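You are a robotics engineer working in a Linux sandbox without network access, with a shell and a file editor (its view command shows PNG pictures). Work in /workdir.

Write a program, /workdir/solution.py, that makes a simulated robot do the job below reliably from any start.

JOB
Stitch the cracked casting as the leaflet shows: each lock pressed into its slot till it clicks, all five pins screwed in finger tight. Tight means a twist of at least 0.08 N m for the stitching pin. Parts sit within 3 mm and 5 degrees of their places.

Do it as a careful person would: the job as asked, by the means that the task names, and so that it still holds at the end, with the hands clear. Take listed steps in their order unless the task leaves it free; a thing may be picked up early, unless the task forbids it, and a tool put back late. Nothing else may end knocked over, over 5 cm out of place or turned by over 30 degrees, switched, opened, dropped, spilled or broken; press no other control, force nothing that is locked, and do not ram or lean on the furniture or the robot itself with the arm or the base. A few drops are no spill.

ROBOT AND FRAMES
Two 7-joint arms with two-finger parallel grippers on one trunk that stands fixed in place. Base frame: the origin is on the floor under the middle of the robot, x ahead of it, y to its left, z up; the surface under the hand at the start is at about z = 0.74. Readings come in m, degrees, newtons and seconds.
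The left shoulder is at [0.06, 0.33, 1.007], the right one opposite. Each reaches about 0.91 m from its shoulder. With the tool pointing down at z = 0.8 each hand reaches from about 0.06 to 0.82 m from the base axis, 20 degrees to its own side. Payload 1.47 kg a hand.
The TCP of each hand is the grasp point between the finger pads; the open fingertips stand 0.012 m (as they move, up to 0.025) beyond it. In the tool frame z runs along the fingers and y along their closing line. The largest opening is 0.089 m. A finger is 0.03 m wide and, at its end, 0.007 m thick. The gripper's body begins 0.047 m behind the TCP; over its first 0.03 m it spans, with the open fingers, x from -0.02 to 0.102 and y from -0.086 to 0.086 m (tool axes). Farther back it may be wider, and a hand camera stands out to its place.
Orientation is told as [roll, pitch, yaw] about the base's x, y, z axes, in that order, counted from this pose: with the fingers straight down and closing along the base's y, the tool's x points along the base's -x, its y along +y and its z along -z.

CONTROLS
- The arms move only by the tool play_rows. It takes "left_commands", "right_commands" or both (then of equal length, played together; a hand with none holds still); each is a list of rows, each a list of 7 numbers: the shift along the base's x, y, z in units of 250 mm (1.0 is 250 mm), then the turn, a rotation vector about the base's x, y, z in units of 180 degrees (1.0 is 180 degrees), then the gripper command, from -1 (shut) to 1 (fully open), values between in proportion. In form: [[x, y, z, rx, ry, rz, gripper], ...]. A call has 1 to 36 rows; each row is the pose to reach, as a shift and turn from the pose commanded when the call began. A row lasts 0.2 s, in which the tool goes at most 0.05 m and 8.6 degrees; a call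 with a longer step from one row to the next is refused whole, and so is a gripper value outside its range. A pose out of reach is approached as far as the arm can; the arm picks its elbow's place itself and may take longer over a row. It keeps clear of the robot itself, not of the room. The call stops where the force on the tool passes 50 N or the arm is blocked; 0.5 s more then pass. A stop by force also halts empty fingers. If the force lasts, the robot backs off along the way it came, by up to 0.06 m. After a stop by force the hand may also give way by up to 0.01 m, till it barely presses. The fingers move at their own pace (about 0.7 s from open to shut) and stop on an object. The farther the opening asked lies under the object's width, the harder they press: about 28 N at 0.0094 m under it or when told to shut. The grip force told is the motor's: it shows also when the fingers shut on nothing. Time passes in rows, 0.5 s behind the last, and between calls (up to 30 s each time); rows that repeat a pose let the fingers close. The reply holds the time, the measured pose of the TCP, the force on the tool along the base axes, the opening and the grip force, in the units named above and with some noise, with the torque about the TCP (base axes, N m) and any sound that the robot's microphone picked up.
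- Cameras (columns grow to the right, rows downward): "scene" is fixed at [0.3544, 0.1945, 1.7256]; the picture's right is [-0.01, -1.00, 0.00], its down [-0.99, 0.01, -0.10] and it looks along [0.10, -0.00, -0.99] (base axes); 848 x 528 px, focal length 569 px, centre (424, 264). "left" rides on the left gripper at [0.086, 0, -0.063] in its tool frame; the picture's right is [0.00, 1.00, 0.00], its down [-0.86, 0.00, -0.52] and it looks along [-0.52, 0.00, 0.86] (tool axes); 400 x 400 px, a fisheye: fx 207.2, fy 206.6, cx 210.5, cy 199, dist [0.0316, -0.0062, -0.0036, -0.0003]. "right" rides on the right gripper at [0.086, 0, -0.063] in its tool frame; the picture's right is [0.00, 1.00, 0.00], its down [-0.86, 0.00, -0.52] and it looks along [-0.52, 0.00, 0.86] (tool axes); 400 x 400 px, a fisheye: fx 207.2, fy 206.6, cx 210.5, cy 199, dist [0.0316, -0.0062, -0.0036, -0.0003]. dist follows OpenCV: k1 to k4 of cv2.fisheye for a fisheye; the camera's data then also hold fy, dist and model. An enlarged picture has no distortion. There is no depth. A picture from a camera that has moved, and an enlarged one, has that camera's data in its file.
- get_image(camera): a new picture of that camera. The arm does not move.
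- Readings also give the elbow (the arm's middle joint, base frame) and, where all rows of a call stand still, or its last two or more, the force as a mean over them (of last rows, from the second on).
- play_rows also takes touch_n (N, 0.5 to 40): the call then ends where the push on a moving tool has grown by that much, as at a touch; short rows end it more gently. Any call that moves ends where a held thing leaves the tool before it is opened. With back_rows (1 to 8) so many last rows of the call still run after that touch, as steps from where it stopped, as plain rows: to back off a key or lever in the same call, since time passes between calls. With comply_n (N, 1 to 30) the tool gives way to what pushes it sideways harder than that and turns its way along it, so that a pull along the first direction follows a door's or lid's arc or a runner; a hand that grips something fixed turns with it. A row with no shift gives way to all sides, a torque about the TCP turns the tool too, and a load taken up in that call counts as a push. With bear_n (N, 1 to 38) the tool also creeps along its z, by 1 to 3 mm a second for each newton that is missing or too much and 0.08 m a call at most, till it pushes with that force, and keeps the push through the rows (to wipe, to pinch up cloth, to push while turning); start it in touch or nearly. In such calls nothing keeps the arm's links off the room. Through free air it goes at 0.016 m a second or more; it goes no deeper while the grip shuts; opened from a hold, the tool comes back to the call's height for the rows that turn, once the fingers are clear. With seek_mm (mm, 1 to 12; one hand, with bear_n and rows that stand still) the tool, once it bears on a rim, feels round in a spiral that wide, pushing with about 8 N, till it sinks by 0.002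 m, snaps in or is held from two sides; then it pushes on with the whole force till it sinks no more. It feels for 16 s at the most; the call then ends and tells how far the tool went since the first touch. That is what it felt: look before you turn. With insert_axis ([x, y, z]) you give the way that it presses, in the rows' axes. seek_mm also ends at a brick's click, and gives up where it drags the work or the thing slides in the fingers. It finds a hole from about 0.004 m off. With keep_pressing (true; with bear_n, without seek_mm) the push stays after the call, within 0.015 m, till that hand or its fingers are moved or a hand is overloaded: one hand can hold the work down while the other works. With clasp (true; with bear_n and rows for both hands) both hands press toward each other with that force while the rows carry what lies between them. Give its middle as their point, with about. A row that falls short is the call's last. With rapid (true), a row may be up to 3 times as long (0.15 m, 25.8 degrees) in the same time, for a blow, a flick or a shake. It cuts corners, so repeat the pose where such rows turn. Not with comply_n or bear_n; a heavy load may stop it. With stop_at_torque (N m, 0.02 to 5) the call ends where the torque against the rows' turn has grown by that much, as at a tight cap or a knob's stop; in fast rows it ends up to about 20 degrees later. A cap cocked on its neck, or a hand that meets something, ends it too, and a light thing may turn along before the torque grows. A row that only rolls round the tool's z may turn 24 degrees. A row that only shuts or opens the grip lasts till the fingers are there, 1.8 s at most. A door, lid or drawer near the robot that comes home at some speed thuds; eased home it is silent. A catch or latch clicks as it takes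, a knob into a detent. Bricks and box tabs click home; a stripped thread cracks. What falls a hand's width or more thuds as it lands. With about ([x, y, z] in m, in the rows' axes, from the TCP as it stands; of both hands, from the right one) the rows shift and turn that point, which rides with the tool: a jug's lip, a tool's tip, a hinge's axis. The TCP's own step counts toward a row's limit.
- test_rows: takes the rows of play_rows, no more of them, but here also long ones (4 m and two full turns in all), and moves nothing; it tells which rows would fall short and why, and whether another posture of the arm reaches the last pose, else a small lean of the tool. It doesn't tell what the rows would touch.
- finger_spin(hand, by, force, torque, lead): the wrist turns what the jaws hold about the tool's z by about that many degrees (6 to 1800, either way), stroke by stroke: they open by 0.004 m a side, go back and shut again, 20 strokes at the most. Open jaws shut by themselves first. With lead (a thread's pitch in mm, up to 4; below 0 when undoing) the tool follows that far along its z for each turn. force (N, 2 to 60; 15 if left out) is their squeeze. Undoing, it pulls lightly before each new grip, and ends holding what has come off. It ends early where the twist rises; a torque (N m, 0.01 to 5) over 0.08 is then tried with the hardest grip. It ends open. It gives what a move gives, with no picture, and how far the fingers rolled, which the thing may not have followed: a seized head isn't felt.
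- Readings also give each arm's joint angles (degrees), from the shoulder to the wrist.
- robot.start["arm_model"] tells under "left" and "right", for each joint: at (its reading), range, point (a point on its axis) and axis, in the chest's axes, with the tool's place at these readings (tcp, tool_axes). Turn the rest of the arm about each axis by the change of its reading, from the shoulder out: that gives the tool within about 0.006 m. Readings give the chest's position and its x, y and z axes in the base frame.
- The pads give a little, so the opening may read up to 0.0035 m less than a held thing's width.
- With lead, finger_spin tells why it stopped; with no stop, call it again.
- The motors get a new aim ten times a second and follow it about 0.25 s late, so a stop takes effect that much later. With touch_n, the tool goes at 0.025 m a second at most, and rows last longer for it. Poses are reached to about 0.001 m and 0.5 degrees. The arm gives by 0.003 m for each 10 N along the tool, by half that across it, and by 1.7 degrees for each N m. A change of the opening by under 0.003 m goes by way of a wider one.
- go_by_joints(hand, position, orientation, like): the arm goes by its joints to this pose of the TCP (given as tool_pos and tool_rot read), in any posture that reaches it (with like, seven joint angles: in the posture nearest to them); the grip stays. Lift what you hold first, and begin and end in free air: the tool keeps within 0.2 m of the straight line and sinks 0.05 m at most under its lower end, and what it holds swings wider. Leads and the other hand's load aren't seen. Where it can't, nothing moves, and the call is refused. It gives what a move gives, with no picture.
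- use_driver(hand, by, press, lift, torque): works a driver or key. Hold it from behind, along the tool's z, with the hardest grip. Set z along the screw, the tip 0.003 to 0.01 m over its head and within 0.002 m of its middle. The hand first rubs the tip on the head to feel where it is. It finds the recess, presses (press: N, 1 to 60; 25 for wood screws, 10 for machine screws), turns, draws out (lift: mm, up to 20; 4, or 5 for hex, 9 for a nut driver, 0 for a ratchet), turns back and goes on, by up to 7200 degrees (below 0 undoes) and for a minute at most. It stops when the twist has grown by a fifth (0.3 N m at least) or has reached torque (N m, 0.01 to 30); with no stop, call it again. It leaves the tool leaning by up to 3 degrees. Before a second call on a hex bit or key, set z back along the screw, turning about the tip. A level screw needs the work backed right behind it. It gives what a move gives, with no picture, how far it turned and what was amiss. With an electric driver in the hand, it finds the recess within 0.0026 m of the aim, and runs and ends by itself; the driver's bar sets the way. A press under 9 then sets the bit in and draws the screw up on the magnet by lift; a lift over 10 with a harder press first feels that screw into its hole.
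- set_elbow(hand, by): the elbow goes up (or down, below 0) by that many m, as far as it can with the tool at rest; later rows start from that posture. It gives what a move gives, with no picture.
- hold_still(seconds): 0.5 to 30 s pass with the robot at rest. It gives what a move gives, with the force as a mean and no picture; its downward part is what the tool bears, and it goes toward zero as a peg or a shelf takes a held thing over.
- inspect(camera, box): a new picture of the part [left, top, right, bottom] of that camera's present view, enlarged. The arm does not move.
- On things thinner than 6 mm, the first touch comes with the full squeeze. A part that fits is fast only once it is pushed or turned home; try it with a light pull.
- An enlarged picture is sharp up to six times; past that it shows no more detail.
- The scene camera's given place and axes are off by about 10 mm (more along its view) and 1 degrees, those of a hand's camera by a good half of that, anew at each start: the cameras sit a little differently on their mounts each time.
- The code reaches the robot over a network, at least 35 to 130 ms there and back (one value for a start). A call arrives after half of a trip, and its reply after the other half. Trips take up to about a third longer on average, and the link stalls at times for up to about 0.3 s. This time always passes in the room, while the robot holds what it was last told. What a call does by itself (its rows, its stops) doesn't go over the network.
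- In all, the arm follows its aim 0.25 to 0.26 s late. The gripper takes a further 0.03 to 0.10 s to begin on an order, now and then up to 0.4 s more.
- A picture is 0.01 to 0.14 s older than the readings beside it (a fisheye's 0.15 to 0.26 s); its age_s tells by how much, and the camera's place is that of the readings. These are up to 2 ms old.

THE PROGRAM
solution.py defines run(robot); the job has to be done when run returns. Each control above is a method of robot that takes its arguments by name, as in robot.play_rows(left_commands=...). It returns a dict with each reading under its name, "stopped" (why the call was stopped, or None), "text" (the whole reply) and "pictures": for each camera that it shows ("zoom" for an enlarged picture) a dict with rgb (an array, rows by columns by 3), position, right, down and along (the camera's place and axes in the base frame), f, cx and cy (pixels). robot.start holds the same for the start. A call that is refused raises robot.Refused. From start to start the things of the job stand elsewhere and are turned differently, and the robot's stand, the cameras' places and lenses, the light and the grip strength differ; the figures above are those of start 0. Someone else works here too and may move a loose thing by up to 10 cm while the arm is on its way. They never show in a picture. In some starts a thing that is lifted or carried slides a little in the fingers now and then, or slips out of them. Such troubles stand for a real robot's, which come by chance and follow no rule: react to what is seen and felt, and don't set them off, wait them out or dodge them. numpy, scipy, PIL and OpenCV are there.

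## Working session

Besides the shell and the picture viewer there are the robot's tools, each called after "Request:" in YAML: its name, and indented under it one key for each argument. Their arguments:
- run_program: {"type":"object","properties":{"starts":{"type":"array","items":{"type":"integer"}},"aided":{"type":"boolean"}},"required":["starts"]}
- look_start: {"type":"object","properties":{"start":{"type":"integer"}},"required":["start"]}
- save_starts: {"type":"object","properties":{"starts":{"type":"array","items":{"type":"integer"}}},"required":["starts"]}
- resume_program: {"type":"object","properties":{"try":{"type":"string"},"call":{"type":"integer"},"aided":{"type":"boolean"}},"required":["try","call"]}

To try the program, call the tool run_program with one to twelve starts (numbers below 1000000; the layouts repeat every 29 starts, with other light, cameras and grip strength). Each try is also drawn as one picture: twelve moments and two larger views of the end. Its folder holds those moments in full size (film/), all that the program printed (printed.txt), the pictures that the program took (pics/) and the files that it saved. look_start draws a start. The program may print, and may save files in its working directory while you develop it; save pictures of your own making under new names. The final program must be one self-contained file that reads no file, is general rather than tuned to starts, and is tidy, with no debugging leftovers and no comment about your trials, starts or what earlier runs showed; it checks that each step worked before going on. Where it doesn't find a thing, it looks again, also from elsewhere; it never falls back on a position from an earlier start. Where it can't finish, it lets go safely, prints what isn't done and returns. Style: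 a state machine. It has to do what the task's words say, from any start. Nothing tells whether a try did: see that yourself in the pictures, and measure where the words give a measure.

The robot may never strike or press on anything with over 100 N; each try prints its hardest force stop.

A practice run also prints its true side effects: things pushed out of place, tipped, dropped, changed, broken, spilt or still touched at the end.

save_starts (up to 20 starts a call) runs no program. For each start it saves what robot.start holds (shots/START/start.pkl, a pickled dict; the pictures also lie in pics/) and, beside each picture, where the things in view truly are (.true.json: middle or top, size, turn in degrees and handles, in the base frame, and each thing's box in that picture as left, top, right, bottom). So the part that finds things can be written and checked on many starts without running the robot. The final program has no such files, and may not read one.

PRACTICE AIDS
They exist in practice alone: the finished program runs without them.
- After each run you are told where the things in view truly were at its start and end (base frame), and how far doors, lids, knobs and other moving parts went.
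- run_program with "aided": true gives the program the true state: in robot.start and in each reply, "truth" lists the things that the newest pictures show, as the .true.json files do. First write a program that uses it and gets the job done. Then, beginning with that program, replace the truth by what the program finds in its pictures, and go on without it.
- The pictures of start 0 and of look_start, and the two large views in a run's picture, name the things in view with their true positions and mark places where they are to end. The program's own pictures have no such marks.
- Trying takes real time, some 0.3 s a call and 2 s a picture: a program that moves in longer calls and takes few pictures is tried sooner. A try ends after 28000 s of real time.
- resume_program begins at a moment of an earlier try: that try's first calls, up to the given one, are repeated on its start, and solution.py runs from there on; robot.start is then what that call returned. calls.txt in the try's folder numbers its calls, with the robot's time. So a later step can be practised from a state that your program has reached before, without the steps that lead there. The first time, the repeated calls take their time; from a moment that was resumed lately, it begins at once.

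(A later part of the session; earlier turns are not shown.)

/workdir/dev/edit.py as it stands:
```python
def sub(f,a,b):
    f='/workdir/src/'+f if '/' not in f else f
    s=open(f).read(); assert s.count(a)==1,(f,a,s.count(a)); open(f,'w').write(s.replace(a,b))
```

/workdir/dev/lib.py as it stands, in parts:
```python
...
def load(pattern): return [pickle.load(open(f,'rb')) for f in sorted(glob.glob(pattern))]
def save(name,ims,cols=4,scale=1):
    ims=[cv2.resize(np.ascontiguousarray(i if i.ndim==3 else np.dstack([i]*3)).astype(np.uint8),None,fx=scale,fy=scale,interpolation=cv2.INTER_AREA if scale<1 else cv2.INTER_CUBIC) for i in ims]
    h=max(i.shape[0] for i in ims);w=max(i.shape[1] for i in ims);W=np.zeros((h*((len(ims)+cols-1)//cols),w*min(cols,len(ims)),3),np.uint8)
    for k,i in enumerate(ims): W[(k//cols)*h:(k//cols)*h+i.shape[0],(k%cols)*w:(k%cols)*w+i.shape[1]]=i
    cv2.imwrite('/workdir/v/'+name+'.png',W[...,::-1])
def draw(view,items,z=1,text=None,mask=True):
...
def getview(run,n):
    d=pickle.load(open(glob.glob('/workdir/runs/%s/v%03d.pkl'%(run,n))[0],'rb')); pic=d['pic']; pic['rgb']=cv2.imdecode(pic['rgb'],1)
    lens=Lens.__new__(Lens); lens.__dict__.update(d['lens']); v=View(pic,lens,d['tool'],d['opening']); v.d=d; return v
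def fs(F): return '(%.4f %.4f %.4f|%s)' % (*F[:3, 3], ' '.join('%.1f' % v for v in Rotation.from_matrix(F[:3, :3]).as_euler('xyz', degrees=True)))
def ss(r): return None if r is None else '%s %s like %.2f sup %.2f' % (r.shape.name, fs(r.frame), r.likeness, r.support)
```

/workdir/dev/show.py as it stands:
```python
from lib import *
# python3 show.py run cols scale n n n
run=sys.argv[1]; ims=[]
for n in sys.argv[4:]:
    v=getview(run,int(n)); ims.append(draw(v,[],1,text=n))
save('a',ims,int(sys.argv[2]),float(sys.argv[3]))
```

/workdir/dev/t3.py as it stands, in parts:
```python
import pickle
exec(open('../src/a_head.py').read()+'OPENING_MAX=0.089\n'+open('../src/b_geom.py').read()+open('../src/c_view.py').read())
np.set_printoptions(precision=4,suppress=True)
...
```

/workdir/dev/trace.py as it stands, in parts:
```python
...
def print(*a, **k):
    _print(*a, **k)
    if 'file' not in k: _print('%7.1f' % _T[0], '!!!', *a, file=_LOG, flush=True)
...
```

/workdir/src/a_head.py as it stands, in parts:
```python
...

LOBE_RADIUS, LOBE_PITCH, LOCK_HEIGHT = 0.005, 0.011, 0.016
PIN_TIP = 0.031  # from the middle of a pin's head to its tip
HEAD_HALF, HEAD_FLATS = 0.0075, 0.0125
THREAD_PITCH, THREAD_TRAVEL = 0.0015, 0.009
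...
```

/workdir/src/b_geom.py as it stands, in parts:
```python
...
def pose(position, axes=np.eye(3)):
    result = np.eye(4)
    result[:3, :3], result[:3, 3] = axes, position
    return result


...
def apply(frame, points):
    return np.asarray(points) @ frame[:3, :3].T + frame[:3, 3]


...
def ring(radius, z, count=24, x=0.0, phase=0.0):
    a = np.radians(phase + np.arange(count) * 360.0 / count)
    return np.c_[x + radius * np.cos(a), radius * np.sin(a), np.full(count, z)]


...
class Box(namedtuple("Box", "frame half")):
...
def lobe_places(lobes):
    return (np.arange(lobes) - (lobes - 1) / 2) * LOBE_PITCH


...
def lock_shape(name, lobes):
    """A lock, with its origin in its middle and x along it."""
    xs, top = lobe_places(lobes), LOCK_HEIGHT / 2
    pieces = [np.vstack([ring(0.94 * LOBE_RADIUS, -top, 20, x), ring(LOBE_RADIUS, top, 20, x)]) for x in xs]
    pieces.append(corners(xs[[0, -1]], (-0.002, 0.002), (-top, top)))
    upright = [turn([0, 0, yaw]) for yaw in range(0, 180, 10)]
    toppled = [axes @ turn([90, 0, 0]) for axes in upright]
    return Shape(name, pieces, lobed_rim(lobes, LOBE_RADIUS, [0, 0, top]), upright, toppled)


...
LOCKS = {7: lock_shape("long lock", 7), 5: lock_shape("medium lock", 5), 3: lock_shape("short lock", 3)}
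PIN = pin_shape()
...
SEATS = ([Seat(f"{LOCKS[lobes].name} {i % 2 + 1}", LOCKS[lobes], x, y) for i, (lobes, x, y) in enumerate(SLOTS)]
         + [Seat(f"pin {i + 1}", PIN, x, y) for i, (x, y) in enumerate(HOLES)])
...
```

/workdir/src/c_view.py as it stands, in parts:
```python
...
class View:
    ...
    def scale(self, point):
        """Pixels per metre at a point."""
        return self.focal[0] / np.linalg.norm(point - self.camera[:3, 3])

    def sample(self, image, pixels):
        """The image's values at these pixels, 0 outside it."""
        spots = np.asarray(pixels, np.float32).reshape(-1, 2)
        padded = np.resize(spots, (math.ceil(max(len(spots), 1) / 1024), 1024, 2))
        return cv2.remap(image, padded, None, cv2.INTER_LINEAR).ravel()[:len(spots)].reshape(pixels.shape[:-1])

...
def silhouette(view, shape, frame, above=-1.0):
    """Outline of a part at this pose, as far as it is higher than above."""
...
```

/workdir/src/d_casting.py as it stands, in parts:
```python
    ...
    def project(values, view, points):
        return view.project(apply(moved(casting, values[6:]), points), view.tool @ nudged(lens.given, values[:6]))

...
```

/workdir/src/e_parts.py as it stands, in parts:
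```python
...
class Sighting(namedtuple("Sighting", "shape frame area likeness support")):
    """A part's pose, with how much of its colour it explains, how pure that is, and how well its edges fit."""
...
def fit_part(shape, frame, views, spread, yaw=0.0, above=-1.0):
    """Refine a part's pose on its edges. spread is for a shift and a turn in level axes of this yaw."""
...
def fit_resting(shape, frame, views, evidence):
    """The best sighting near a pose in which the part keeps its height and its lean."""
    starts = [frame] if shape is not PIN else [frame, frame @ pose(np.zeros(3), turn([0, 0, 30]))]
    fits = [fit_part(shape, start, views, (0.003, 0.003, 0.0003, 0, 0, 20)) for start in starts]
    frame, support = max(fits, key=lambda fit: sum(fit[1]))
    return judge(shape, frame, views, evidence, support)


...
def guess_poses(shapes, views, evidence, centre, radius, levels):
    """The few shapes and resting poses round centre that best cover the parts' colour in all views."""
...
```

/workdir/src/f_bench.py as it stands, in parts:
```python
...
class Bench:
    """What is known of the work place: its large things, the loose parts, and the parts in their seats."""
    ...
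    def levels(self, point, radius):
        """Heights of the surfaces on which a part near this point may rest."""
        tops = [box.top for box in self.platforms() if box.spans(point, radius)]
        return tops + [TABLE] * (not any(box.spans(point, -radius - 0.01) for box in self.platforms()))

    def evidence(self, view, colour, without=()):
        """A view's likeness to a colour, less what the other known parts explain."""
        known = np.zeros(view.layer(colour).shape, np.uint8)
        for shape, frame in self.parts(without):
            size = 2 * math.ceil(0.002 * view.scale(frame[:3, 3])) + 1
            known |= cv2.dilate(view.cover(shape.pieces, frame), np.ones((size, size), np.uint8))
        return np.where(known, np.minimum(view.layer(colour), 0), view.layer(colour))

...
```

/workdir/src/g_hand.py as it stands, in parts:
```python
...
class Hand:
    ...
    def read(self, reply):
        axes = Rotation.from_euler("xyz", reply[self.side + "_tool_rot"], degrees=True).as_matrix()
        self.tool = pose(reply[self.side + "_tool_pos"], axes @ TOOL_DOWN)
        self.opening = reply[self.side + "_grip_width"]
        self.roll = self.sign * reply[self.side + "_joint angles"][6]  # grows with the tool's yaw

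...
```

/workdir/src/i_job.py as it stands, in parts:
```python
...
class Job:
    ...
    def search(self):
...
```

View /workdir/v/a.png

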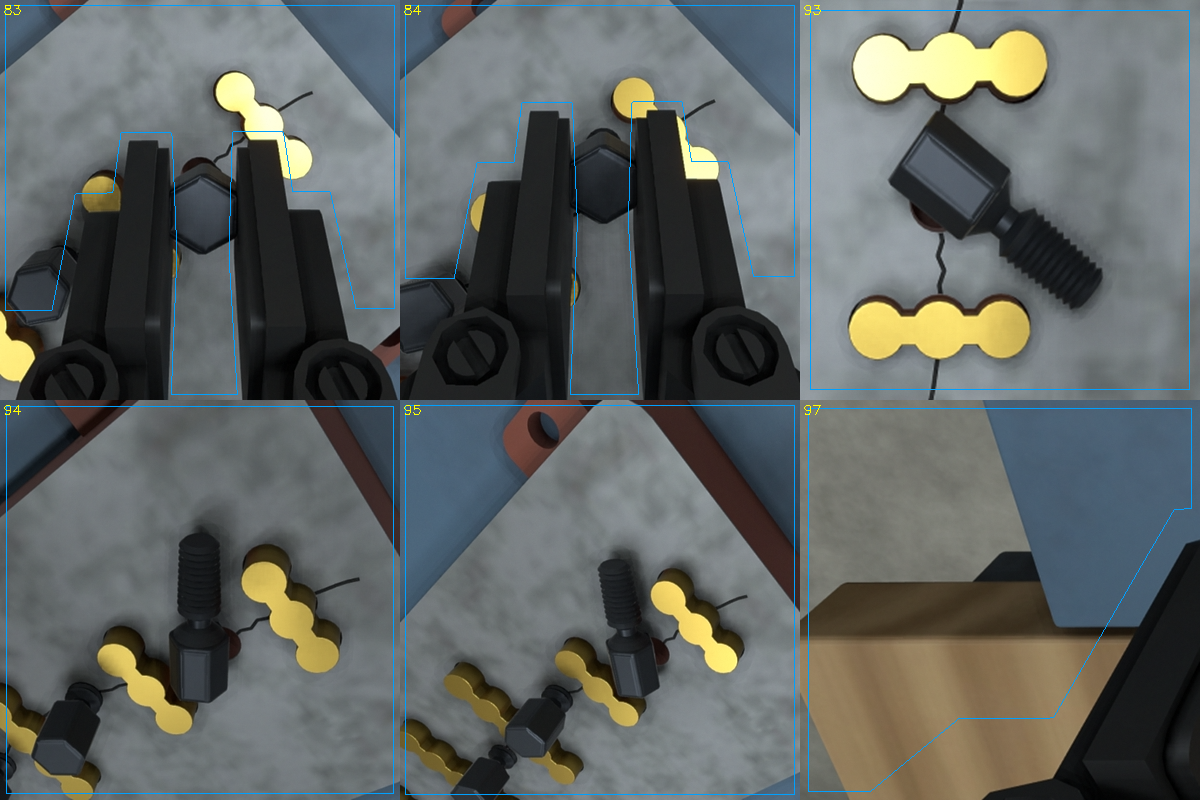

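```bash
cd /workdir; awk '$1>=194 && $1<=460' runs/012_start0/log.txt | cut -c1-200 | grep "look\|locate\|!!!\|held thing" | head -40
```

```text
  194.5    look 31 call 139 [0.593 0.149 0.77 ]
  194.5    locate_seated ('medium lock (0.5932 0.1491 0.7652|0.0 0.0 -0.2) like 0.91 sup 0.95', 'TRUE medium err [0.2 0.1 0.2] yaw 89.0 tilt 0') 0.1s
  211.7    look 32 call 143 [0.513 0.326 0.745]
  211.7    locate ('medium lock (0.5137 0.3220 0.7479|0.0 0.0 2.3) like 0.83 sup 0.88', 'TRUE medium err [-0.3 -0.  -0.1] yaw -88.0 tilt 0') 0.4s
  221.2 !!! CARRY: the medium lock has slipped out
  222.2    150 l play_ 2  [0.5607, 0.2741, 0.8277] [0.4, 0.0, -179.7] w 0.0 F [0.3, -0.5, 0.5] Mz 0.01 j7 33/6 ['stopped in row 2 (left hand): the held thing left the tool; the commanded pose is now t
  227.8    look 33 call 155 None
  227.8    look 34 call 156 [0.57  0.265 0.755]
  227.8    locate ('medium lock (0.5699 0.2658 0.7709|90.0 0.0 -178.1) like 0.97 sup 0.86', 'TRUE medium err [-0.1 -0.2 -0.1] yaw -89.0 tilt 90') 0.6s
  250.5    look 35 call 161 [0.57  0.266 0.771]
  250.5    locate ('medium lock (0.5698 0.2657 0.7708|90.0 0.0 1.5) like 0.73 sup 0.97', 'TRUE medium err [-0.2 -0.3 -0.2] yaw -89.0 tilt 90') 0.6s
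  253.7    look 36 call 165 [0.57  0.266 0.771]
  253.7    locate ('medium lock (0.5700 0.2657 0.7708|90.0 0.0 1.5) like 0.75 sup 0.96', 'TRUE medium err [-0.  -0.3 -0.2] yaw -89.0 tilt 90') 2.7s
  286.0    look 37 call 176 [0.44  0.493 0.752]
  286.0    locate_held ('medium lock (0.4396 0.4921 0.7615|89.9 -0.1 31.8) like 0.90 sup 0.98', 'moved', [-0.4, -0.3, 0.3], [0.0, 0.2, -0.2], 'TRUE medium err [ 0.6 -0.9 -0.5] yaw -49.0 tilt 89') 0.0s
  295.1    look 38 call 184 None
  295.1    look 39 call 185 [0.437 0.492 0.755]
  295.1    locate ('medium lock (0.4370 0.4917 0.7449|90.0 0.0 31.4) like 0.90 sup 0.67', 'TRUE medium err [-0.  -0.3 -0.1] yaw -59.0 tilt 90') 0.6s
  313.3    look 40 call 189 [0.437 0.492 0.745]
  313.3    locate ('medium lock (0.4370 0.4920 0.7450|90.0 0.0 31.5) like 0.98 sup 0.96', 'TRUE medium err [-0.  0. -0.] yaw -59.0 tilt 90') 0.4s
  316.1    look 41 call 193 [0.437 0.492 0.745]
  316.1    locate ('medium lock (0.4371 0.4920 0.7450|90.0 -0.0 31.6) like 0.95 sup 0.80', 'TRUE medium err [ 0.1 -0.  -0. ] yaw -59.0 tilt 90') 1.5s
  338.6    look 42 call 202 [0.438 0.492 0.752]
  338.6    locate_held ('medium lock (0.4373 0.4920 0.7618|90.3 -0.2 31.5) like 0.98 sup 0.97', 'moved', [-0.4, -0.2, 0.0], [0.0, 0.1, -0.0], 'TRUE medium err [-0.7 -0.  -0.2] yaw 87.0 tilt 90') 0.0s
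  348.6    look 43 call 210 None
  348.6    look 44 call 211 [0.438 0.491 0.755]
  348.6    locate ('medium lock (0.4372 0.4908 0.7449|90.0 0.0 31.5) like 0.87 sup 0.63', 'TRUE medium err [ 0.2 -0.2 -0.1] yaw -59.0 tilt 90') 0.4s
  364.3    look 45 call 215 [0.437 0.491 0.745]
  364.3    locate ('medium lock (0.4371 0.4910 0.7450|90.0 0.0 31.5) like 0.98 sup 0.96', 'TRUE medium err [ 0.1  0.  -0. ] yaw -59.0 tilt 90') 0.5s
  367.2    look 46 call 219 [0.437 0.491 0.745]
  367.2    locate ('medium lock (0.4373 0.4910 0.7452|90.0 0.0 31.6) like 0.93 sup 0.80', 'TRUE medium err [0.3 0.  0.2] yaw -59.0 tilt 90') 1.5s
  390.4    look 47 call 228 [0.437 0.491 0.753]
  390.4    locate_held ('medium lock (0.4368 0.4915 0.7634|90.2 -0.3 31.6) like 0.98 sup 0.97', 'moved', [0.2, -0.4, -0.0], [0.0, -0.0, -0.0], 'TRUE medium err [-0.2  0.5  0.4] yaw 118.0 tilt 90') 0.0
  400.0    look 48 call 236 None
  400.0    look 49 call 237 [0.437 0.491 0.755]
  400.0    locate ('medium lock (0.4367 0.4914 0.7449|90.0 0.0 32.1) like 0.87 sup 0.65', 'TRUE medium err [-0.3  0.4 -0.1] yaw -58.0 tilt 90') 0.5s
  414.8    look 50 call 241 [0.437 0.491 0.745]
  414.8    locate ('medium lock (0.4369 0.4915 0.7449|90.0 0.0 32.0) like 0.98 sup 0.97', 'TRUE medium err [-0.1  0.5 -0.1] yaw -58.0 tilt 90') 0.4s
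  417.6    look 51 call 245 [0.437 0.491 0.745]
  417.6    locate ('medium lock (0.4369 0.4914 0.7449|90.0 0.0 32.1) like 0.94 sup 0.84', 'TRUE medium err [-0.1  0.4 -0.1] yaw -58.0 tilt 90') 1.5s
```

```bash
cd /workdir/dev; python3 show.py 012_start0 3 1 34 35 39 40 41 42
```

```text
(no output)
```

View /workdir/v/a.png

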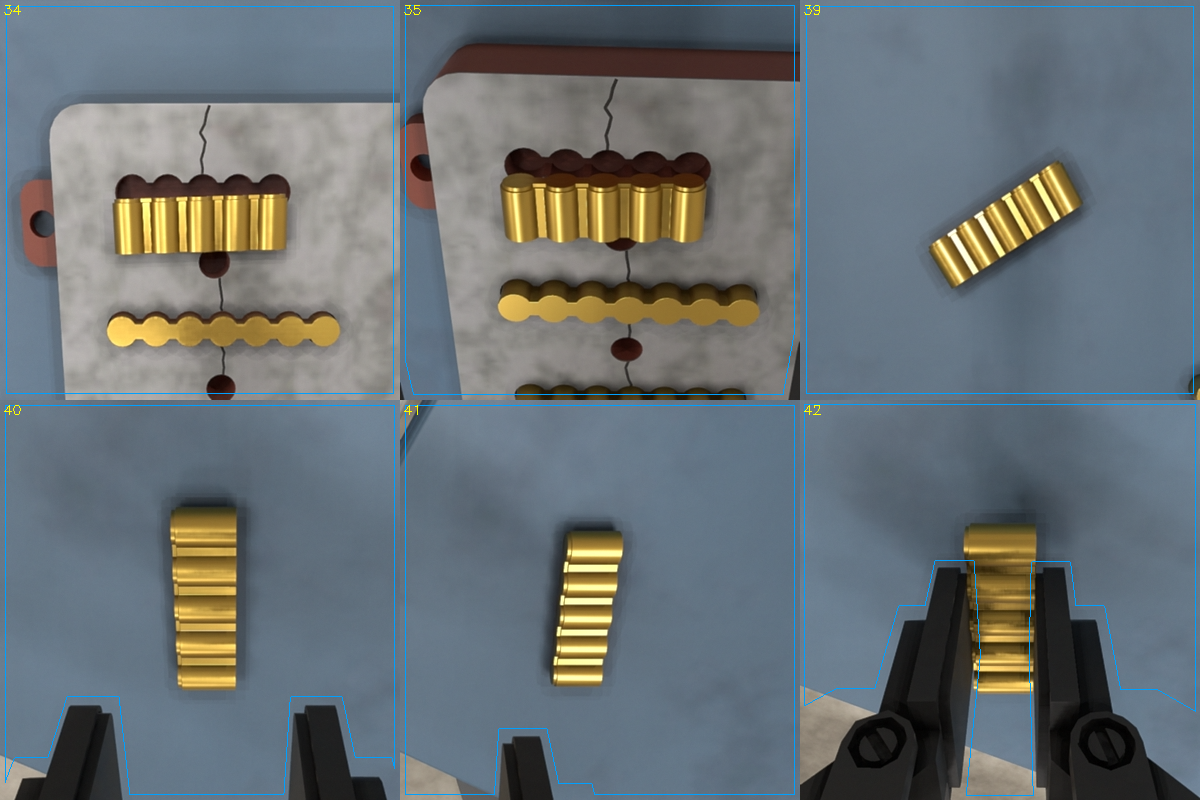

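```bash
cd /workdir/dev; cat > t14.py <<'E'
from lib import *
a=getview('012_start0',40).picture['rgb'][95:300,150:260]; b=getview('012_start0',35).picture['rgb'][160:260,90:320]; c=getview('012_start0',34).picture['rgb'][170:270,90:320]
save('a',[np.rot90(a),b,c],1,4)
E
python3 t14.py; grep -h "TRUE medium" ../runs/012_start0/log.txt | tail -2 | cut -c1-200; python3 - <<'E'
import pickle
d=pickle.load(open('/workdir/runs/012_start0/v040.pkl','rb'))
for t in d['truth']: print(t)
E
```

```text
 1434.1    locate ('medium lock (0.5869 0.4919 0.7450|90.0 -0.0 76.3) like 0.94 sup 0.74', 'TRUE medium err [-0.1 -0.1  0. ] yaw -14.0 tilt 90') 1.3s
 1458.8    locate_held ('medium lock (0.5869 0.4920 0.7626|90.1 0.2 76.2) like 0.99 sup 0.95', 'moved', [-0.0, -0.3, -0.1], [0.0, -0.1, -0.0], 'TRUE medium err [-0.1 -0.  -0.4] yaw -72.0 tilt 90') 0.1
{'name': 'medium stitching lock', 'centre': [0.437, 0.492, 0.745], 'size': [0.01, 0.054, 0.016], 'yaw': -59.0, 'tilt': 90, 'foot_top_z': [0.74, 0.75]}
{'name': 'long stitching lock', 'centre': [0.58, 0.191, 0.765], 'size': [0.01, 0.076, 0.016], 'yaw': -90.0, 'tilt': 0, 'foot_top_z': [0.757, 0.773]}
{'name': 'long stitching lock', 'centre': [0.578, 0.233, 0.765], 'size': [0.01, 0.076, 0.016], 'yaw': 90.0, 'tilt': 0, 'foot_top_z': [0.757, 0.773]}
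{'name': 'medium stitching lock', 'centre': [0.593, 0.149, 0.765], 'size': [0.01, 0.054, 0.016], 'yaw': 89.0, 'tilt': 0, 'foot_top_z': [0.757, 0.773]}
{'name': 'short stitching lock', 'centre': [0.461, 0.22, 0.748], 'size': [0.01, 0.032, 0.016], 'yaw': 82.0, 'tilt': 0, 'foot_top_z': [0.74, 0.756]}
{'name': 'short stitching lock', 'centre': [0.513, 0.424, 0.748], 'size': [0.01, 0.032, 0.016], 'yaw': -175.0, 'tilt': 0, 'foot_top_z': [0.74, 0.756]}
{'name': 'stitching pin', 'centre': [0.626, -0.007, 0.759], 'size': [0.013, 0.015, 0.039], 'yaw': -161.0, 'tilt': 0, 'foot_top_z': [0.74, 0.779]}
{'name': 'stitching pin', 'centre': [0.44, -0.104, 0.759], 'size': [0.013, 0.015, 0.039], 'yaw': 104.0, 'tilt': 0, 'foot_top_z': [0.74, 0.779]}
{'name': 'stitching pin', 'centre': [0.481, 0.036, 0.759], 'size': [0.013, 0.015, 0.039], 'yaw': -62.0, 'tilt': 0, 'foot_top_z': [0.74, 0.779]}
{'name': 'stitching pin', 'centre': [0.677, 0.169, 0.759], 'size': [0.013, 0.015, 0.039], 'yaw': 10.0, 'tilt': 0, 'foot_top_z': [0.74, 0.779]}
{'name': 'stitching pin', 'centre': [0.411, 0.111, 0.759], 'size': [0.013, 0.015, 0.039], 'yaw': 9.0, 'tilt': 0, 'foot_top_z': [0.74, 0.779]}
{'name': 'wooden caddy', 'centre': [0.367, 0.775, 0.762], 'size': [0.324, 0.394, 0.044], 'yaw': -90.0, 'tilt': 0, 'foot_top_z': [0.74, 0.784]}
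{'name': 'steel wire wheel', 'centre': [0.427, -0.435, 0.747], 'size': [0.057, 0.058, 0.014], 'yaw': -73.0, 'tilt': 0, 'foot_top_z': [0.74, 0.754]}
{'name': 'brush head gearbox', 'centre': [0.5, -0.585, 0.81], 'size': [0.16, 0.13, 0.139], 'yaw': -90.0, 'tilt': 0, 'foot_top_z': [0.74, 0.879]}
{'name': 'red nylon wheel', 'centre': [0.427, -0.341, 0.747], 'size': [0.057, 0.058, 0.014], 'yaw': -22.0, 'tilt': 0, 'foot_top_z': [0.74, 0.754]}
{'name': 'short divider', 'centre': [0.607, 0.8, 0.772], 'size': [0.163, 0.006, 0.048], 'yaw': -90.0, 'tilt': 0, 'foot_top_z': [0.748, 0.796]}
```

View /workdir/v/a.png

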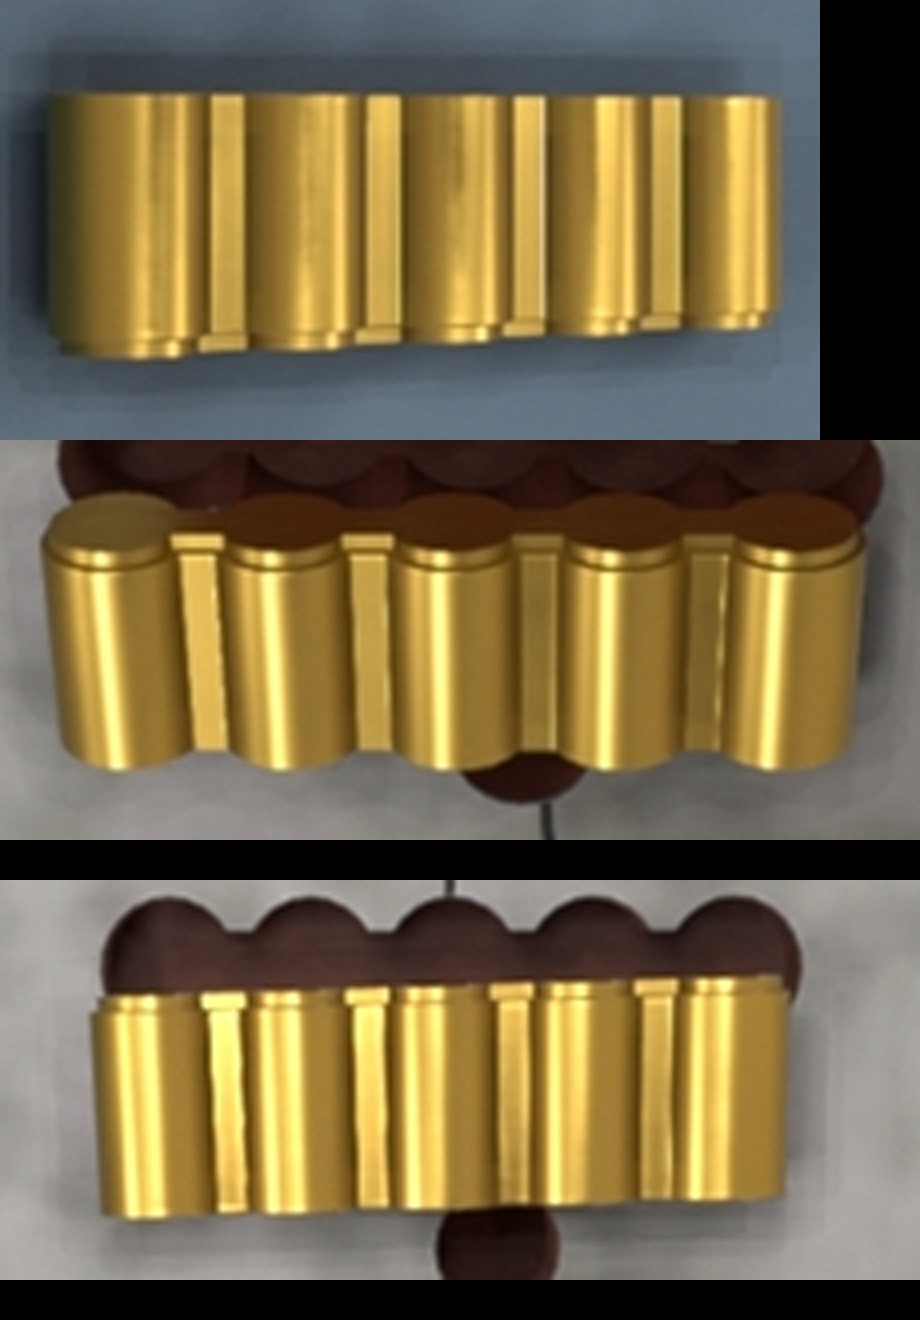

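```bash
cd /workdir; cat > dev/ins.py <<'E'
import sys,glob,re,numpy as np
for f in sorted(glob.glob('/workdir/runs/%s/log.txt'%sys.argv[1])):
    L=open(f).read().split('\n'); out=None
    for i,l in enumerate(L):
        if 'refit_casting' in l:
            m=re.search(r'\(\[(.*?)\]',l); re_=np.array(eval(m[1]))[:2] if m else np.zeros(2)
        if '   place ' in l: name=l.split('place ')[1].split(' cost')[0]; g=np.array([float(v) for v in re.search(r'\((.*?)\|',l)[1].split()])
        if '== INSERT' in l:
            out='%s %-14s'%(f.split('/')[-2][4:],name); G=g+np.r_[re_/1000*(len(sys.argv)<3),0]
        elif '== ' in l and out: print(out); out=None
        elif out and 'play_' in l:
            p=np.array(eval(re.search(r' (\[0\.\d+, [-\d.]+, 0\.\d+\])',l)[1])); d=(p-G)*1000
            if d[2]<16: out+=' %s(%.1f %.1f %.1f)%s'%('S' if 'seek' in l else 'T' if 'touch' in l else '',*d,'!' if 'stopped in' in l else '')
E
python3 dev/ins.py '012*' | cut -c1-210
```

```text
start0 long lock 2    T(0.3 -1.5 8.4) (0.5 0.8 8.6) (0.4 0.6 8.5) (-0.4 0.2 9.0) (-0.1 -0.5 9.1) T(-0.1 -0.4 0.7) (0.0 -0.4 0.8)
start0 long lock 1    T(-0.7 1.4 7.4) (0.4 0.3 8.4) T(-0.3 -0.7 -0.2) (-0.2 -0.7 0.0)
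start0 medium lock 2  T(-0.7 0.6 9.3) (0.1 -0.8 8.4) (0.2 -0.4 8.1) T(0.4 0.2 0.6) (0.5 0.1 0.7)
start1 long lock 2    T(-1.7 0.6 6.0) (0.6 1.0 7.9) (0.1 -0.1 7.6) T(0.1 0.5 0.2) (0.3 0.6 0.6)
start1 long lock 1    T(-0.2 0.6 10.5) (-0.4 -0.3 11.3) (0.7 -0.7 11.6) (0.6 -0.5 12.3) T(-1.0 0.4 5.7)! (0.8 0.1 6.3)
start1 medium lock 1  T(1.9 1.1 9.2) (0.2 -0.1 9.4) T(-0.9 -0.1 0.5) (-0.9 -0.2 0.5)
start1 medium lock 2  T(1.0 1.8 7.2) (0.6 0.3 8.4) (0.6 0.4 8.4) (0.4 0.5 8.2) T(-1.2 -0.2 0.8) (-1.3 -0.6 0.6)
start1 short lock 2   T(0.7 -0.7 9.1) (-0.2 -0.0 6.8) T(-0.1 -0.3 -0.3) (-0.1 -0.3 -0.3)
start1 short lock 1   T(-0.5 0.8 9.5) (-0.0 0.0 9.6) T(-0.3 -0.8 4.5)! S(-1.2 0.5 -1.0) (-1.1 0.5 -0.7) (-3.4 2.1 15.2)
start1 pin 1          T(-1.0 -0.9 6.4) (0.0 0.7 8.7) (1.0 0.2 8.3) (0.1 -0.7 7.8) (0.7 0.5 8.9) (-0.1 1.1 7.8) (0.0 0.3 7.5) T(-0.1 -0.9 0.1)!
start1 pin 2          T(0.4 1.8 8.0) (-0.3 -0.2 7.8) T(0.0 -0.4 0.0)
start1 pin 3          T(0.8 1.0 8.6) (0.3 -0.0 7.8) T(-0.9 -0.1 -0.2)
start1 pin 4          T(-3.3 -0.3 6.2) (-0.7 -0.6 7.4) (0.5 -0.1 8.3) T(1.8 -0.4 4.6)! S(0.2 0.1 -0.1)! (0.2 0.1 -0.1)
start1 pin 5          T(1.2 1.2 6.9) (-0.8 -0.3 8.2) (0.4 -0.9 7.8) (-1.0 -0.7 7.2) (-0.4 0.6 7.5) T(0.2 1.4 5.5)! S(2.2 1.1 5.0) (0.9 -1.2 9.9)
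start1 pin 5          T(-0.9 0.2 8.7) (0.2 -0.2 7.7) T(0.1 -0.2 5.0)! S(0.5 -0.9 4.2) (-2.4 -2.2 10.3)
start1 pin 5          T(0.0 -0.3 8.4) (0.3 0.2 7.4) (0.4 0.0 8.6) T(1.2 0.3 4.8)! S(1.1 0.8 -1.9) (1.0 1.0 -1.9)
start27 long lock 2    T(-0.6 -0.3 9.4) (0.3 -0.3 9.3) T(-0.2 -0.2 4.6)! S(-1.1 0.2 -1.4) (-1.1 0.3 -1.2) (-2.1 2.9 10.5)
start27 long lock 1    T(-0.1 -0.0 7.3) T(0.2 0.1 2.7) S(0.2 0.4 -1.4)! (0.4 0.4 -1.3)
start27 medium lock 1  T(-0.1 -0.9 9.1) (0.8 0.6 9.3) (-0.6 -0.3 8.9) (0.1 -0.1 9.0) T(-0.1 -0.0 0.3) (-0.1 -0.0 0.3)
start27 medium lock 2  T(-0.2 -1.1 6.8) (1.1 0.1 8.1) (0.0 -0.2 7.0) T(0.0 -0.2 0.4) (0.1 -0.3 0.7)
start27 short lock 2   T(-0.5 0.2 7.3) T(-0.2 0.1 -0.3) (-0.2 0.0 -0.2)
start27 short lock 1   T(-0.2 0.8 8.2) (0.3 -0.1 8.0) T(0.3 -0.5 4.1)! S(-1.0 0.2 -1.3)! (-1.2 0.1 -1.1)
start27 pin 1          T(-1.0 -0.1 8.3) (0.3 0.2 8.5) T(0.4 0.1 3.9)! S(-3.2 0.0 -0.9)
start3 long lock 2    T(0.1 -0.2 11.0) T(0.3 -0.4 -0.2) (0.0 -1.3 -0.2)
start3 long lock 1    T(0.2 -0.4 6.7) T(1.1 -0.3 4.0)! S(0.7 0.1 -0.4)! (0.8 -0.0 -0.2)
start3 medium lock 1  T(-0.8 0.4 9.1) (0.5 -0.2 9.1) T(-0.0 0.2 -0.1) (-0.2 0.2 -0.2)
start3 medium lock 2  T(-0.1 -0.6 9.8) (0.5 0.4 8.5) (-0.2 0.2 8.3) T(-0.4 0.2 0.5) (-0.6 0.3 0.1)
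start3 short lock 2   T(-0.3 -0.8 8.3) (0.0 0.1 8.9) T(-0.3 -0.2 0.7) (-0.3 -0.2 0.7)
start3 short lock 1   T(1.2 -1.0 9.4) (-0.4 0.9 8.1) (-0.9 -0.2 7.6) (0.8 0.2 9.0) (-0.3 0.1 8.9) T(-0.7 -0.3 0.5) (-0.8 -0.4 0.6)
start3 pin 1          T(0.2 -0.3 8.6) T(1.0 0.8 4.6)! S(0.1 0.3 -0.1)!
start3 pin 2          T(0.9 0.9 7.5) (0.5 -0.1 8.5) (0.6 -0.2 9.3) (-0.5 0.4 8.3) (0.1 -0.3 7.9) T(-0.1 0.4 0.4)!
start3 pin 3          T(-0.0 -0.5 7.5) T(-0.0 0.0 0.5)!
start3 pin 4          T(-0.7 0.7 8.1) (-0.3 0.2 8.5) T(-0.1 0.4 0.6)! (-0.5 -0.6 0.2)
```

```bash
cd /workdir/dev; python3 - <<'E'
from edit import sub
sub('b_geom.py','''    pieces = [np.vstack([ring(0.94 * LOBE_RADIUS, -top, 20, x), ring(LOBE_RADIUS, top, 20, x)]) for x in xs]
''','''    profile = ((LOBE_RADIUS - LEAD_IN / 2, -top), (LOBE_RADIUS, LEAD_IN - top), (LOBE_RADIUS, top))
    pieces = [np.vstack([ring(radius, z, 20, x) for radius, z in profile]) for x in xs]
''')
sub('a_head.py','''LOBE_RADIUS, LOBE_PITCH, LOCK_HEIGHT = 0.005, 0.011, 0.016
''','''LOBE_RADIUS, LOBE_PITCH, LOCK_HEIGHT = 0.005, 0.011, 0.016
LEAD_IN = 0.001  # the height of the narrower step along a lock's bottom
''')
E
cat > t15.py <<'E'
from lib import *
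import re
L=open('/workdir/runs/012_start0/log.txt').read().split('\n'); k=0
for i,l in enumerate(L):
    m=re.search(r"locate \('medium lock \((.*?)\|(90.0) (\S+) (\S+)\)",l)
    if not m: continue
    n=int(re.search(r'look (\d+)',L[i-1])[1]); v=getview('012_start0',n)
    F=pose([float(x) for x in m[1].split()],Rotation.from_euler('xyz',[float(m[j]) for j in (2,3,4)],degrees=True).as_matrix())
    sh=LOCKS[5]; xs=np.arange(-sh.half[0]+0.001,sh.half[0]-0.001,0.0002); zs=np.arange(-0.0095,0.00951,0.0002)
    off=np.abs(xs[:,None]-lobe_places(5)).min(1); y=np.sqrt(np.maximum(LOBE_RADIUS**2-off**2,0.002**2))*np.sign(F[2,1])
    P=np.stack(np.broadcast_arrays(xs[:,None],y[:,None],zs[None]),-1)
    I=v.sample(np.float32(v.picture['rgb'][...,1]),v.project(apply(F,P)))
    G=np.abs(I[:,2:]-I[:,:-2]).mean(0); z=zs[1:-1]*1000
    k+=1
    if k<16 or k%7==0: print(n,'%.1f'%(v.scale(F[:3,3])/1000),' '.join('%2.0f'%g for g in G[z<-5.5]),'|',' '.join('%2.0f'%g for g in G[z>5.5]))
E
python3 t15.py
```

```text
10 2.6  2  3  3  3  3  4  4  5  5  4  3  2  1  1  1  1  0  0  0 |  2  2  2  1  1  1  2  2  2  2  2  2  3  3  4  4  4  3  3  2
34 3.0  5  5  4  4  5  9 25 47 47 24  5  4  2  1  1  1  2  2  2 |  1  1  2  2  3  3 15 23 19 21 12  7 35 74 76 41 10  2  2  2
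35 3.7  2  6 21 41 50 37 18 13 24 28 20 36 33 16  6  4  2  1  1 |  1  1  1  1  1  1  1  1  2  4 14 25 26 18  9  5  3  2  2  3
36 3.0  2  5 15 32 44 40 22  8 15 22 13 23 30 18  5  2  2  2  1 |  2  2  1  1  1  1  1  1  2  3 12 23 27 23 12  5  3  2  2  2
39 2.7  1  2  3  4  4 17 44 56 38 12  6 15 16 19 14  5  2  2  2 |  2  2  2  2  2  2  2  2  2  3  4 20 47 61 45 17  3  5  5  4
40 3.8  3  3  3  3  4  7 32 53 38 10  6 17 20 21 10  2  2  1  1 |  2  2  1  1  2  1  1  1  1  3  3 15 43 49 24  3  2  1  1  1
41 3.0  4  5  9 22 47 69 67 38 15 23 35 30 22 27 15  3  1  1  1 |  1  1  1  1  1  1  1  1  1  2  9 28 46 43 22  6  3  2  1  1
44 2.7  1  2  4  5  6 30 57 53 24  4  7 15 18 18  9  3  2  2  2 |  2  3  2  2  2  3  2  2  3  3  6 29 59 65 39 10  4  5  5  4
45 3.8  3  3  3  3  5  8 36 55 36  8  8 19 20 20 10  3  3  2  1 |  2  2  1  1  1  1  1  1  1  3  3 18 45 46 20  2  2  1  1  1
46 3.0  4  5  8 17 38 64 72 49 20 17 31 32 21 27 20  6  1  1  1 |  1  1  1  1  1  1  1  1  1  2  6 19 42 50 34 12  4  2  2  2
49 2.7  1  1  2  4  4 10 36 57 46 19  3 12 17 18 17  7  3  2  2 |  2  2  2  2  2  2  3  2  2  3  3 15 43 63 52 22  3  5  5  3
50 3.7  3  3  3  4  4 12 43 54 30  5 11 20 21 20  9  3  3  2  1 |  2  1  1  1  1  1  1  1  2  4  3 21 48 46 17  2  2  1  1  1
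51 3.0  5  6 11 26 54 73 61 30 13 26 35 27 26 28 11  2  1  1  1 |  1  1  1  1  1  1  1  1  1  2  9 30 47 41 19  5  3  2  1  2
53 2.5 10  7 21 46 55 38 13  8 18 15 15 19 11  3  2  2  2  2  2 |  2  2  2  2  2  2  2  2  6 22 39 41 25  7  3  5  4  4  4  4
54 3.8  3  3  3  4  5  8 38 59 39  9  8 17 20 22 12  3  3  2  1 |  2  2  1  1  1  1  1  1  1  3  4 17 45 49 23  3  2  1  1  1
63 3.8  1  1  1  2  3 28 62 61 26  6 15 26 29 22  7  2  1  1  1 |  1  1  1  1  1  1  1  1  1  2  8 39 68 56 19  3  5  4  6  6
74 3.1  8  6  6 11 25 39 38 23  9 14 15 10 16 11  3  3  1  1  1 |  1  1  1  1  1  1  1  1  1  2  3 15 26 23 10  3  3  3  2  2
87 2.7  1  1  2  3  3  8 29 51 52 29  7  6 13 16 16  9  3  2  2 |  2  2  2  2  2  2  2  2  2  2  3  8 32 62 68 46 15  6  9 10
98 3.7  1  1  1  1  3 10 42 65 47 13  8 21 25 27 13  4  2  1  1 |  1  1  1  1  1  1  1  1  1  1  3 23 57 63 32  5  4  4  5  6
109 3.0  8  6  6 10 24 38 37 22  9 13 15 11 15 11  3  2  1  1  1 |  1  1  1  1  1  1  1  1  1  1  3 13 24 22 11  4  3  3  2  2
122 2.6  1  1  2  3  3  7 28 50 52 30  8  6 13 16 16 10  4  2  2 |  2  2  2  2  2  2  2  2  2  2  2  8 31 61 69 48 17  6 10 10
133 3.7  1  1  1  1  2 10 41 66 49 15  8 22 28 29 16  4  2  1  1 |  1  1  1  1  1  1  1  1  1  1  2 18 52 64 37  7  4  4  4  5
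```

```bash
cd /workdir/dev; cat >> lib.py <<'E'
def getbench(run,pattern):
    d=pickle.load(open(sorted(glob.glob('/workdir/runs/%s/b%s*.pkl'%(run,pattern)))[0],'rb')); b=Bench(); shapes={s.name:s for s in (PIN,*LOCKS.values())}
    b.casting,b.leaflet=d['casting'],d['leaflet']; b.mat=d['mat'] and Box(*d['mat']); b.rack=d['rack'] and Box(*d['rack'])
    b.loose=[Sighting(shapes[n],f,1,1,1) for n,f in d['loose']]; b.filled={SEATS[i] for i in d['filled']}; b.done={SEATS[i] for i in d['done']}; return b
def over(v,r,z=1,text=None): return draw(v,[] if r is None else [apply(r.frame,silhouette(v,r.shape,r.frame).points)],z,text,mask=False)
E
cat > t16.py <<'E'
from lib import *
b=getbench('012_start1','0532'); part=b.loose[0]; b.loose=[]
ims=[];ev=[]
for n in (93,94,95):
    v=getview('012_start1',n); e=b.evidence(v,'steel'); ev.append(127+127*e)
    r=fit_resting(PIN,part.frame,[v],[e]); print(n,ss(r),r.area); ims.append(over(v,r))
    for s,f in guess_poses([PIN],[v],[e],part.middle,0.016,b.levels(part.middle,0.016)): r=fit_resting(PIN,f,[v],[e]); print('    ',fs(f),ss(r),r.area)
vs=[getview('012_start1',n) for n in (94,95)]
f,s=fit_part(PIN,part.frame,vs,(0.003, 0.003, 0.004, 15, 15, 15)); print(fs(f),s)
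save('a',ims+ev,3)
E
python3 t16.py
```

```text
93 pin (0.6370 0.1402 0.7731|85.0 0.0 -127.9) like 0.97 sup 0.58 0.008824176762106119
     (0.6396 0.1380 0.7859|58.0 0.0 -120.0) pin (0.6384 0.1396 0.7859|54.2 -25.1 -111.5) like 0.95 sup 0.52 0.008506584719471862
     (0.6549 0.1280 0.7859|58.0 0.0 60.0) pin (0.6539 0.1294 0.7859|54.2 -25.1 80.0) like 0.88 sup 0.31 0.008062959488571398
     (0.6381 0.1389 0.7731|85.0 0.0 -120.0) pin (0.6370 0.1402 0.7731|85.0 -0.0 -127.9) like 0.97 sup 0.59 0.00882389414306575
     (0.6564 0.1272 0.7731|85.0 -0.0 60.0) pin (0.6563 0.1276 0.7731|84.2 -29.9 64.4) like 0.94 sup 0.33 0.007862345785105267
94 pin (0.6368 0.1411 0.7730|85.0 -0.0 -127.7) like 0.71 sup 0.64 0.011765274892274547
     (0.6563 0.1210 0.7971|0.0 0.0 0.0) pin (0.6542 0.1201 0.7971|0.0 0.0 23.3) like 0.71 sup 0.29 0.011826641851338873
     (0.6512 0.1240 0.7949|30.0 0.0 -120.0) pin (0.6496 0.1281 0.7950|30.0 0.0 -120.3) like 0.64 sup 0.39 0.01340454851492767
     (0.6564 0.1252 0.7731|85.0 -0.0 60.0) pin (0.6538 0.1252 0.7731|85.0 0.0 61.2) like 0.81 sup 0.31 0.013445412049861495
     (0.6401 0.1329 0.7731|85.0 0.0 -120.0) pin (0.6414 0.1357 0.7731|84.2 -29.9 -120.2) like 0.77 sup 0.31 0.01345317405355494
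95 pin (0.6367 0.1405 0.7731|85.0 0.0 -125.9) like 0.63 sup 0.63 0.009219280090576728
     (0.6384 0.1213 0.7859|58.0 0.0 -80.0) pin (0.6375 0.1201 0.7859|54.2 -25.1 -64.3) like 0.70 sup 0.31 0.01219894843736859
     (0.6556 0.1260 0.7731|85.0 0.0 75.0) pin (0.6546 0.1250 0.7731|85.0 0.0 65.8) like 0.77 sup 0.34 0.011439927194849502
     (0.6350 0.1301 0.7731|85.0 0.0 -105.0) pin (0.6352 0.1328 0.7731|85.0 0.0 -113.6) like 0.74 sup 0.26 0.011167527538427544
     (0.6565 0.1227 0.7731|85.0 0.0 45.0) pin (0.6552 0.1230 0.7731|85.0 0.0 48.5) like 0.76 sup 0.41 0.011282635869765594
(0.6370 0.1411 0.7714|90.5 -1.8 -128.3) [0.7766026854515076, 0.76935213804245]
```

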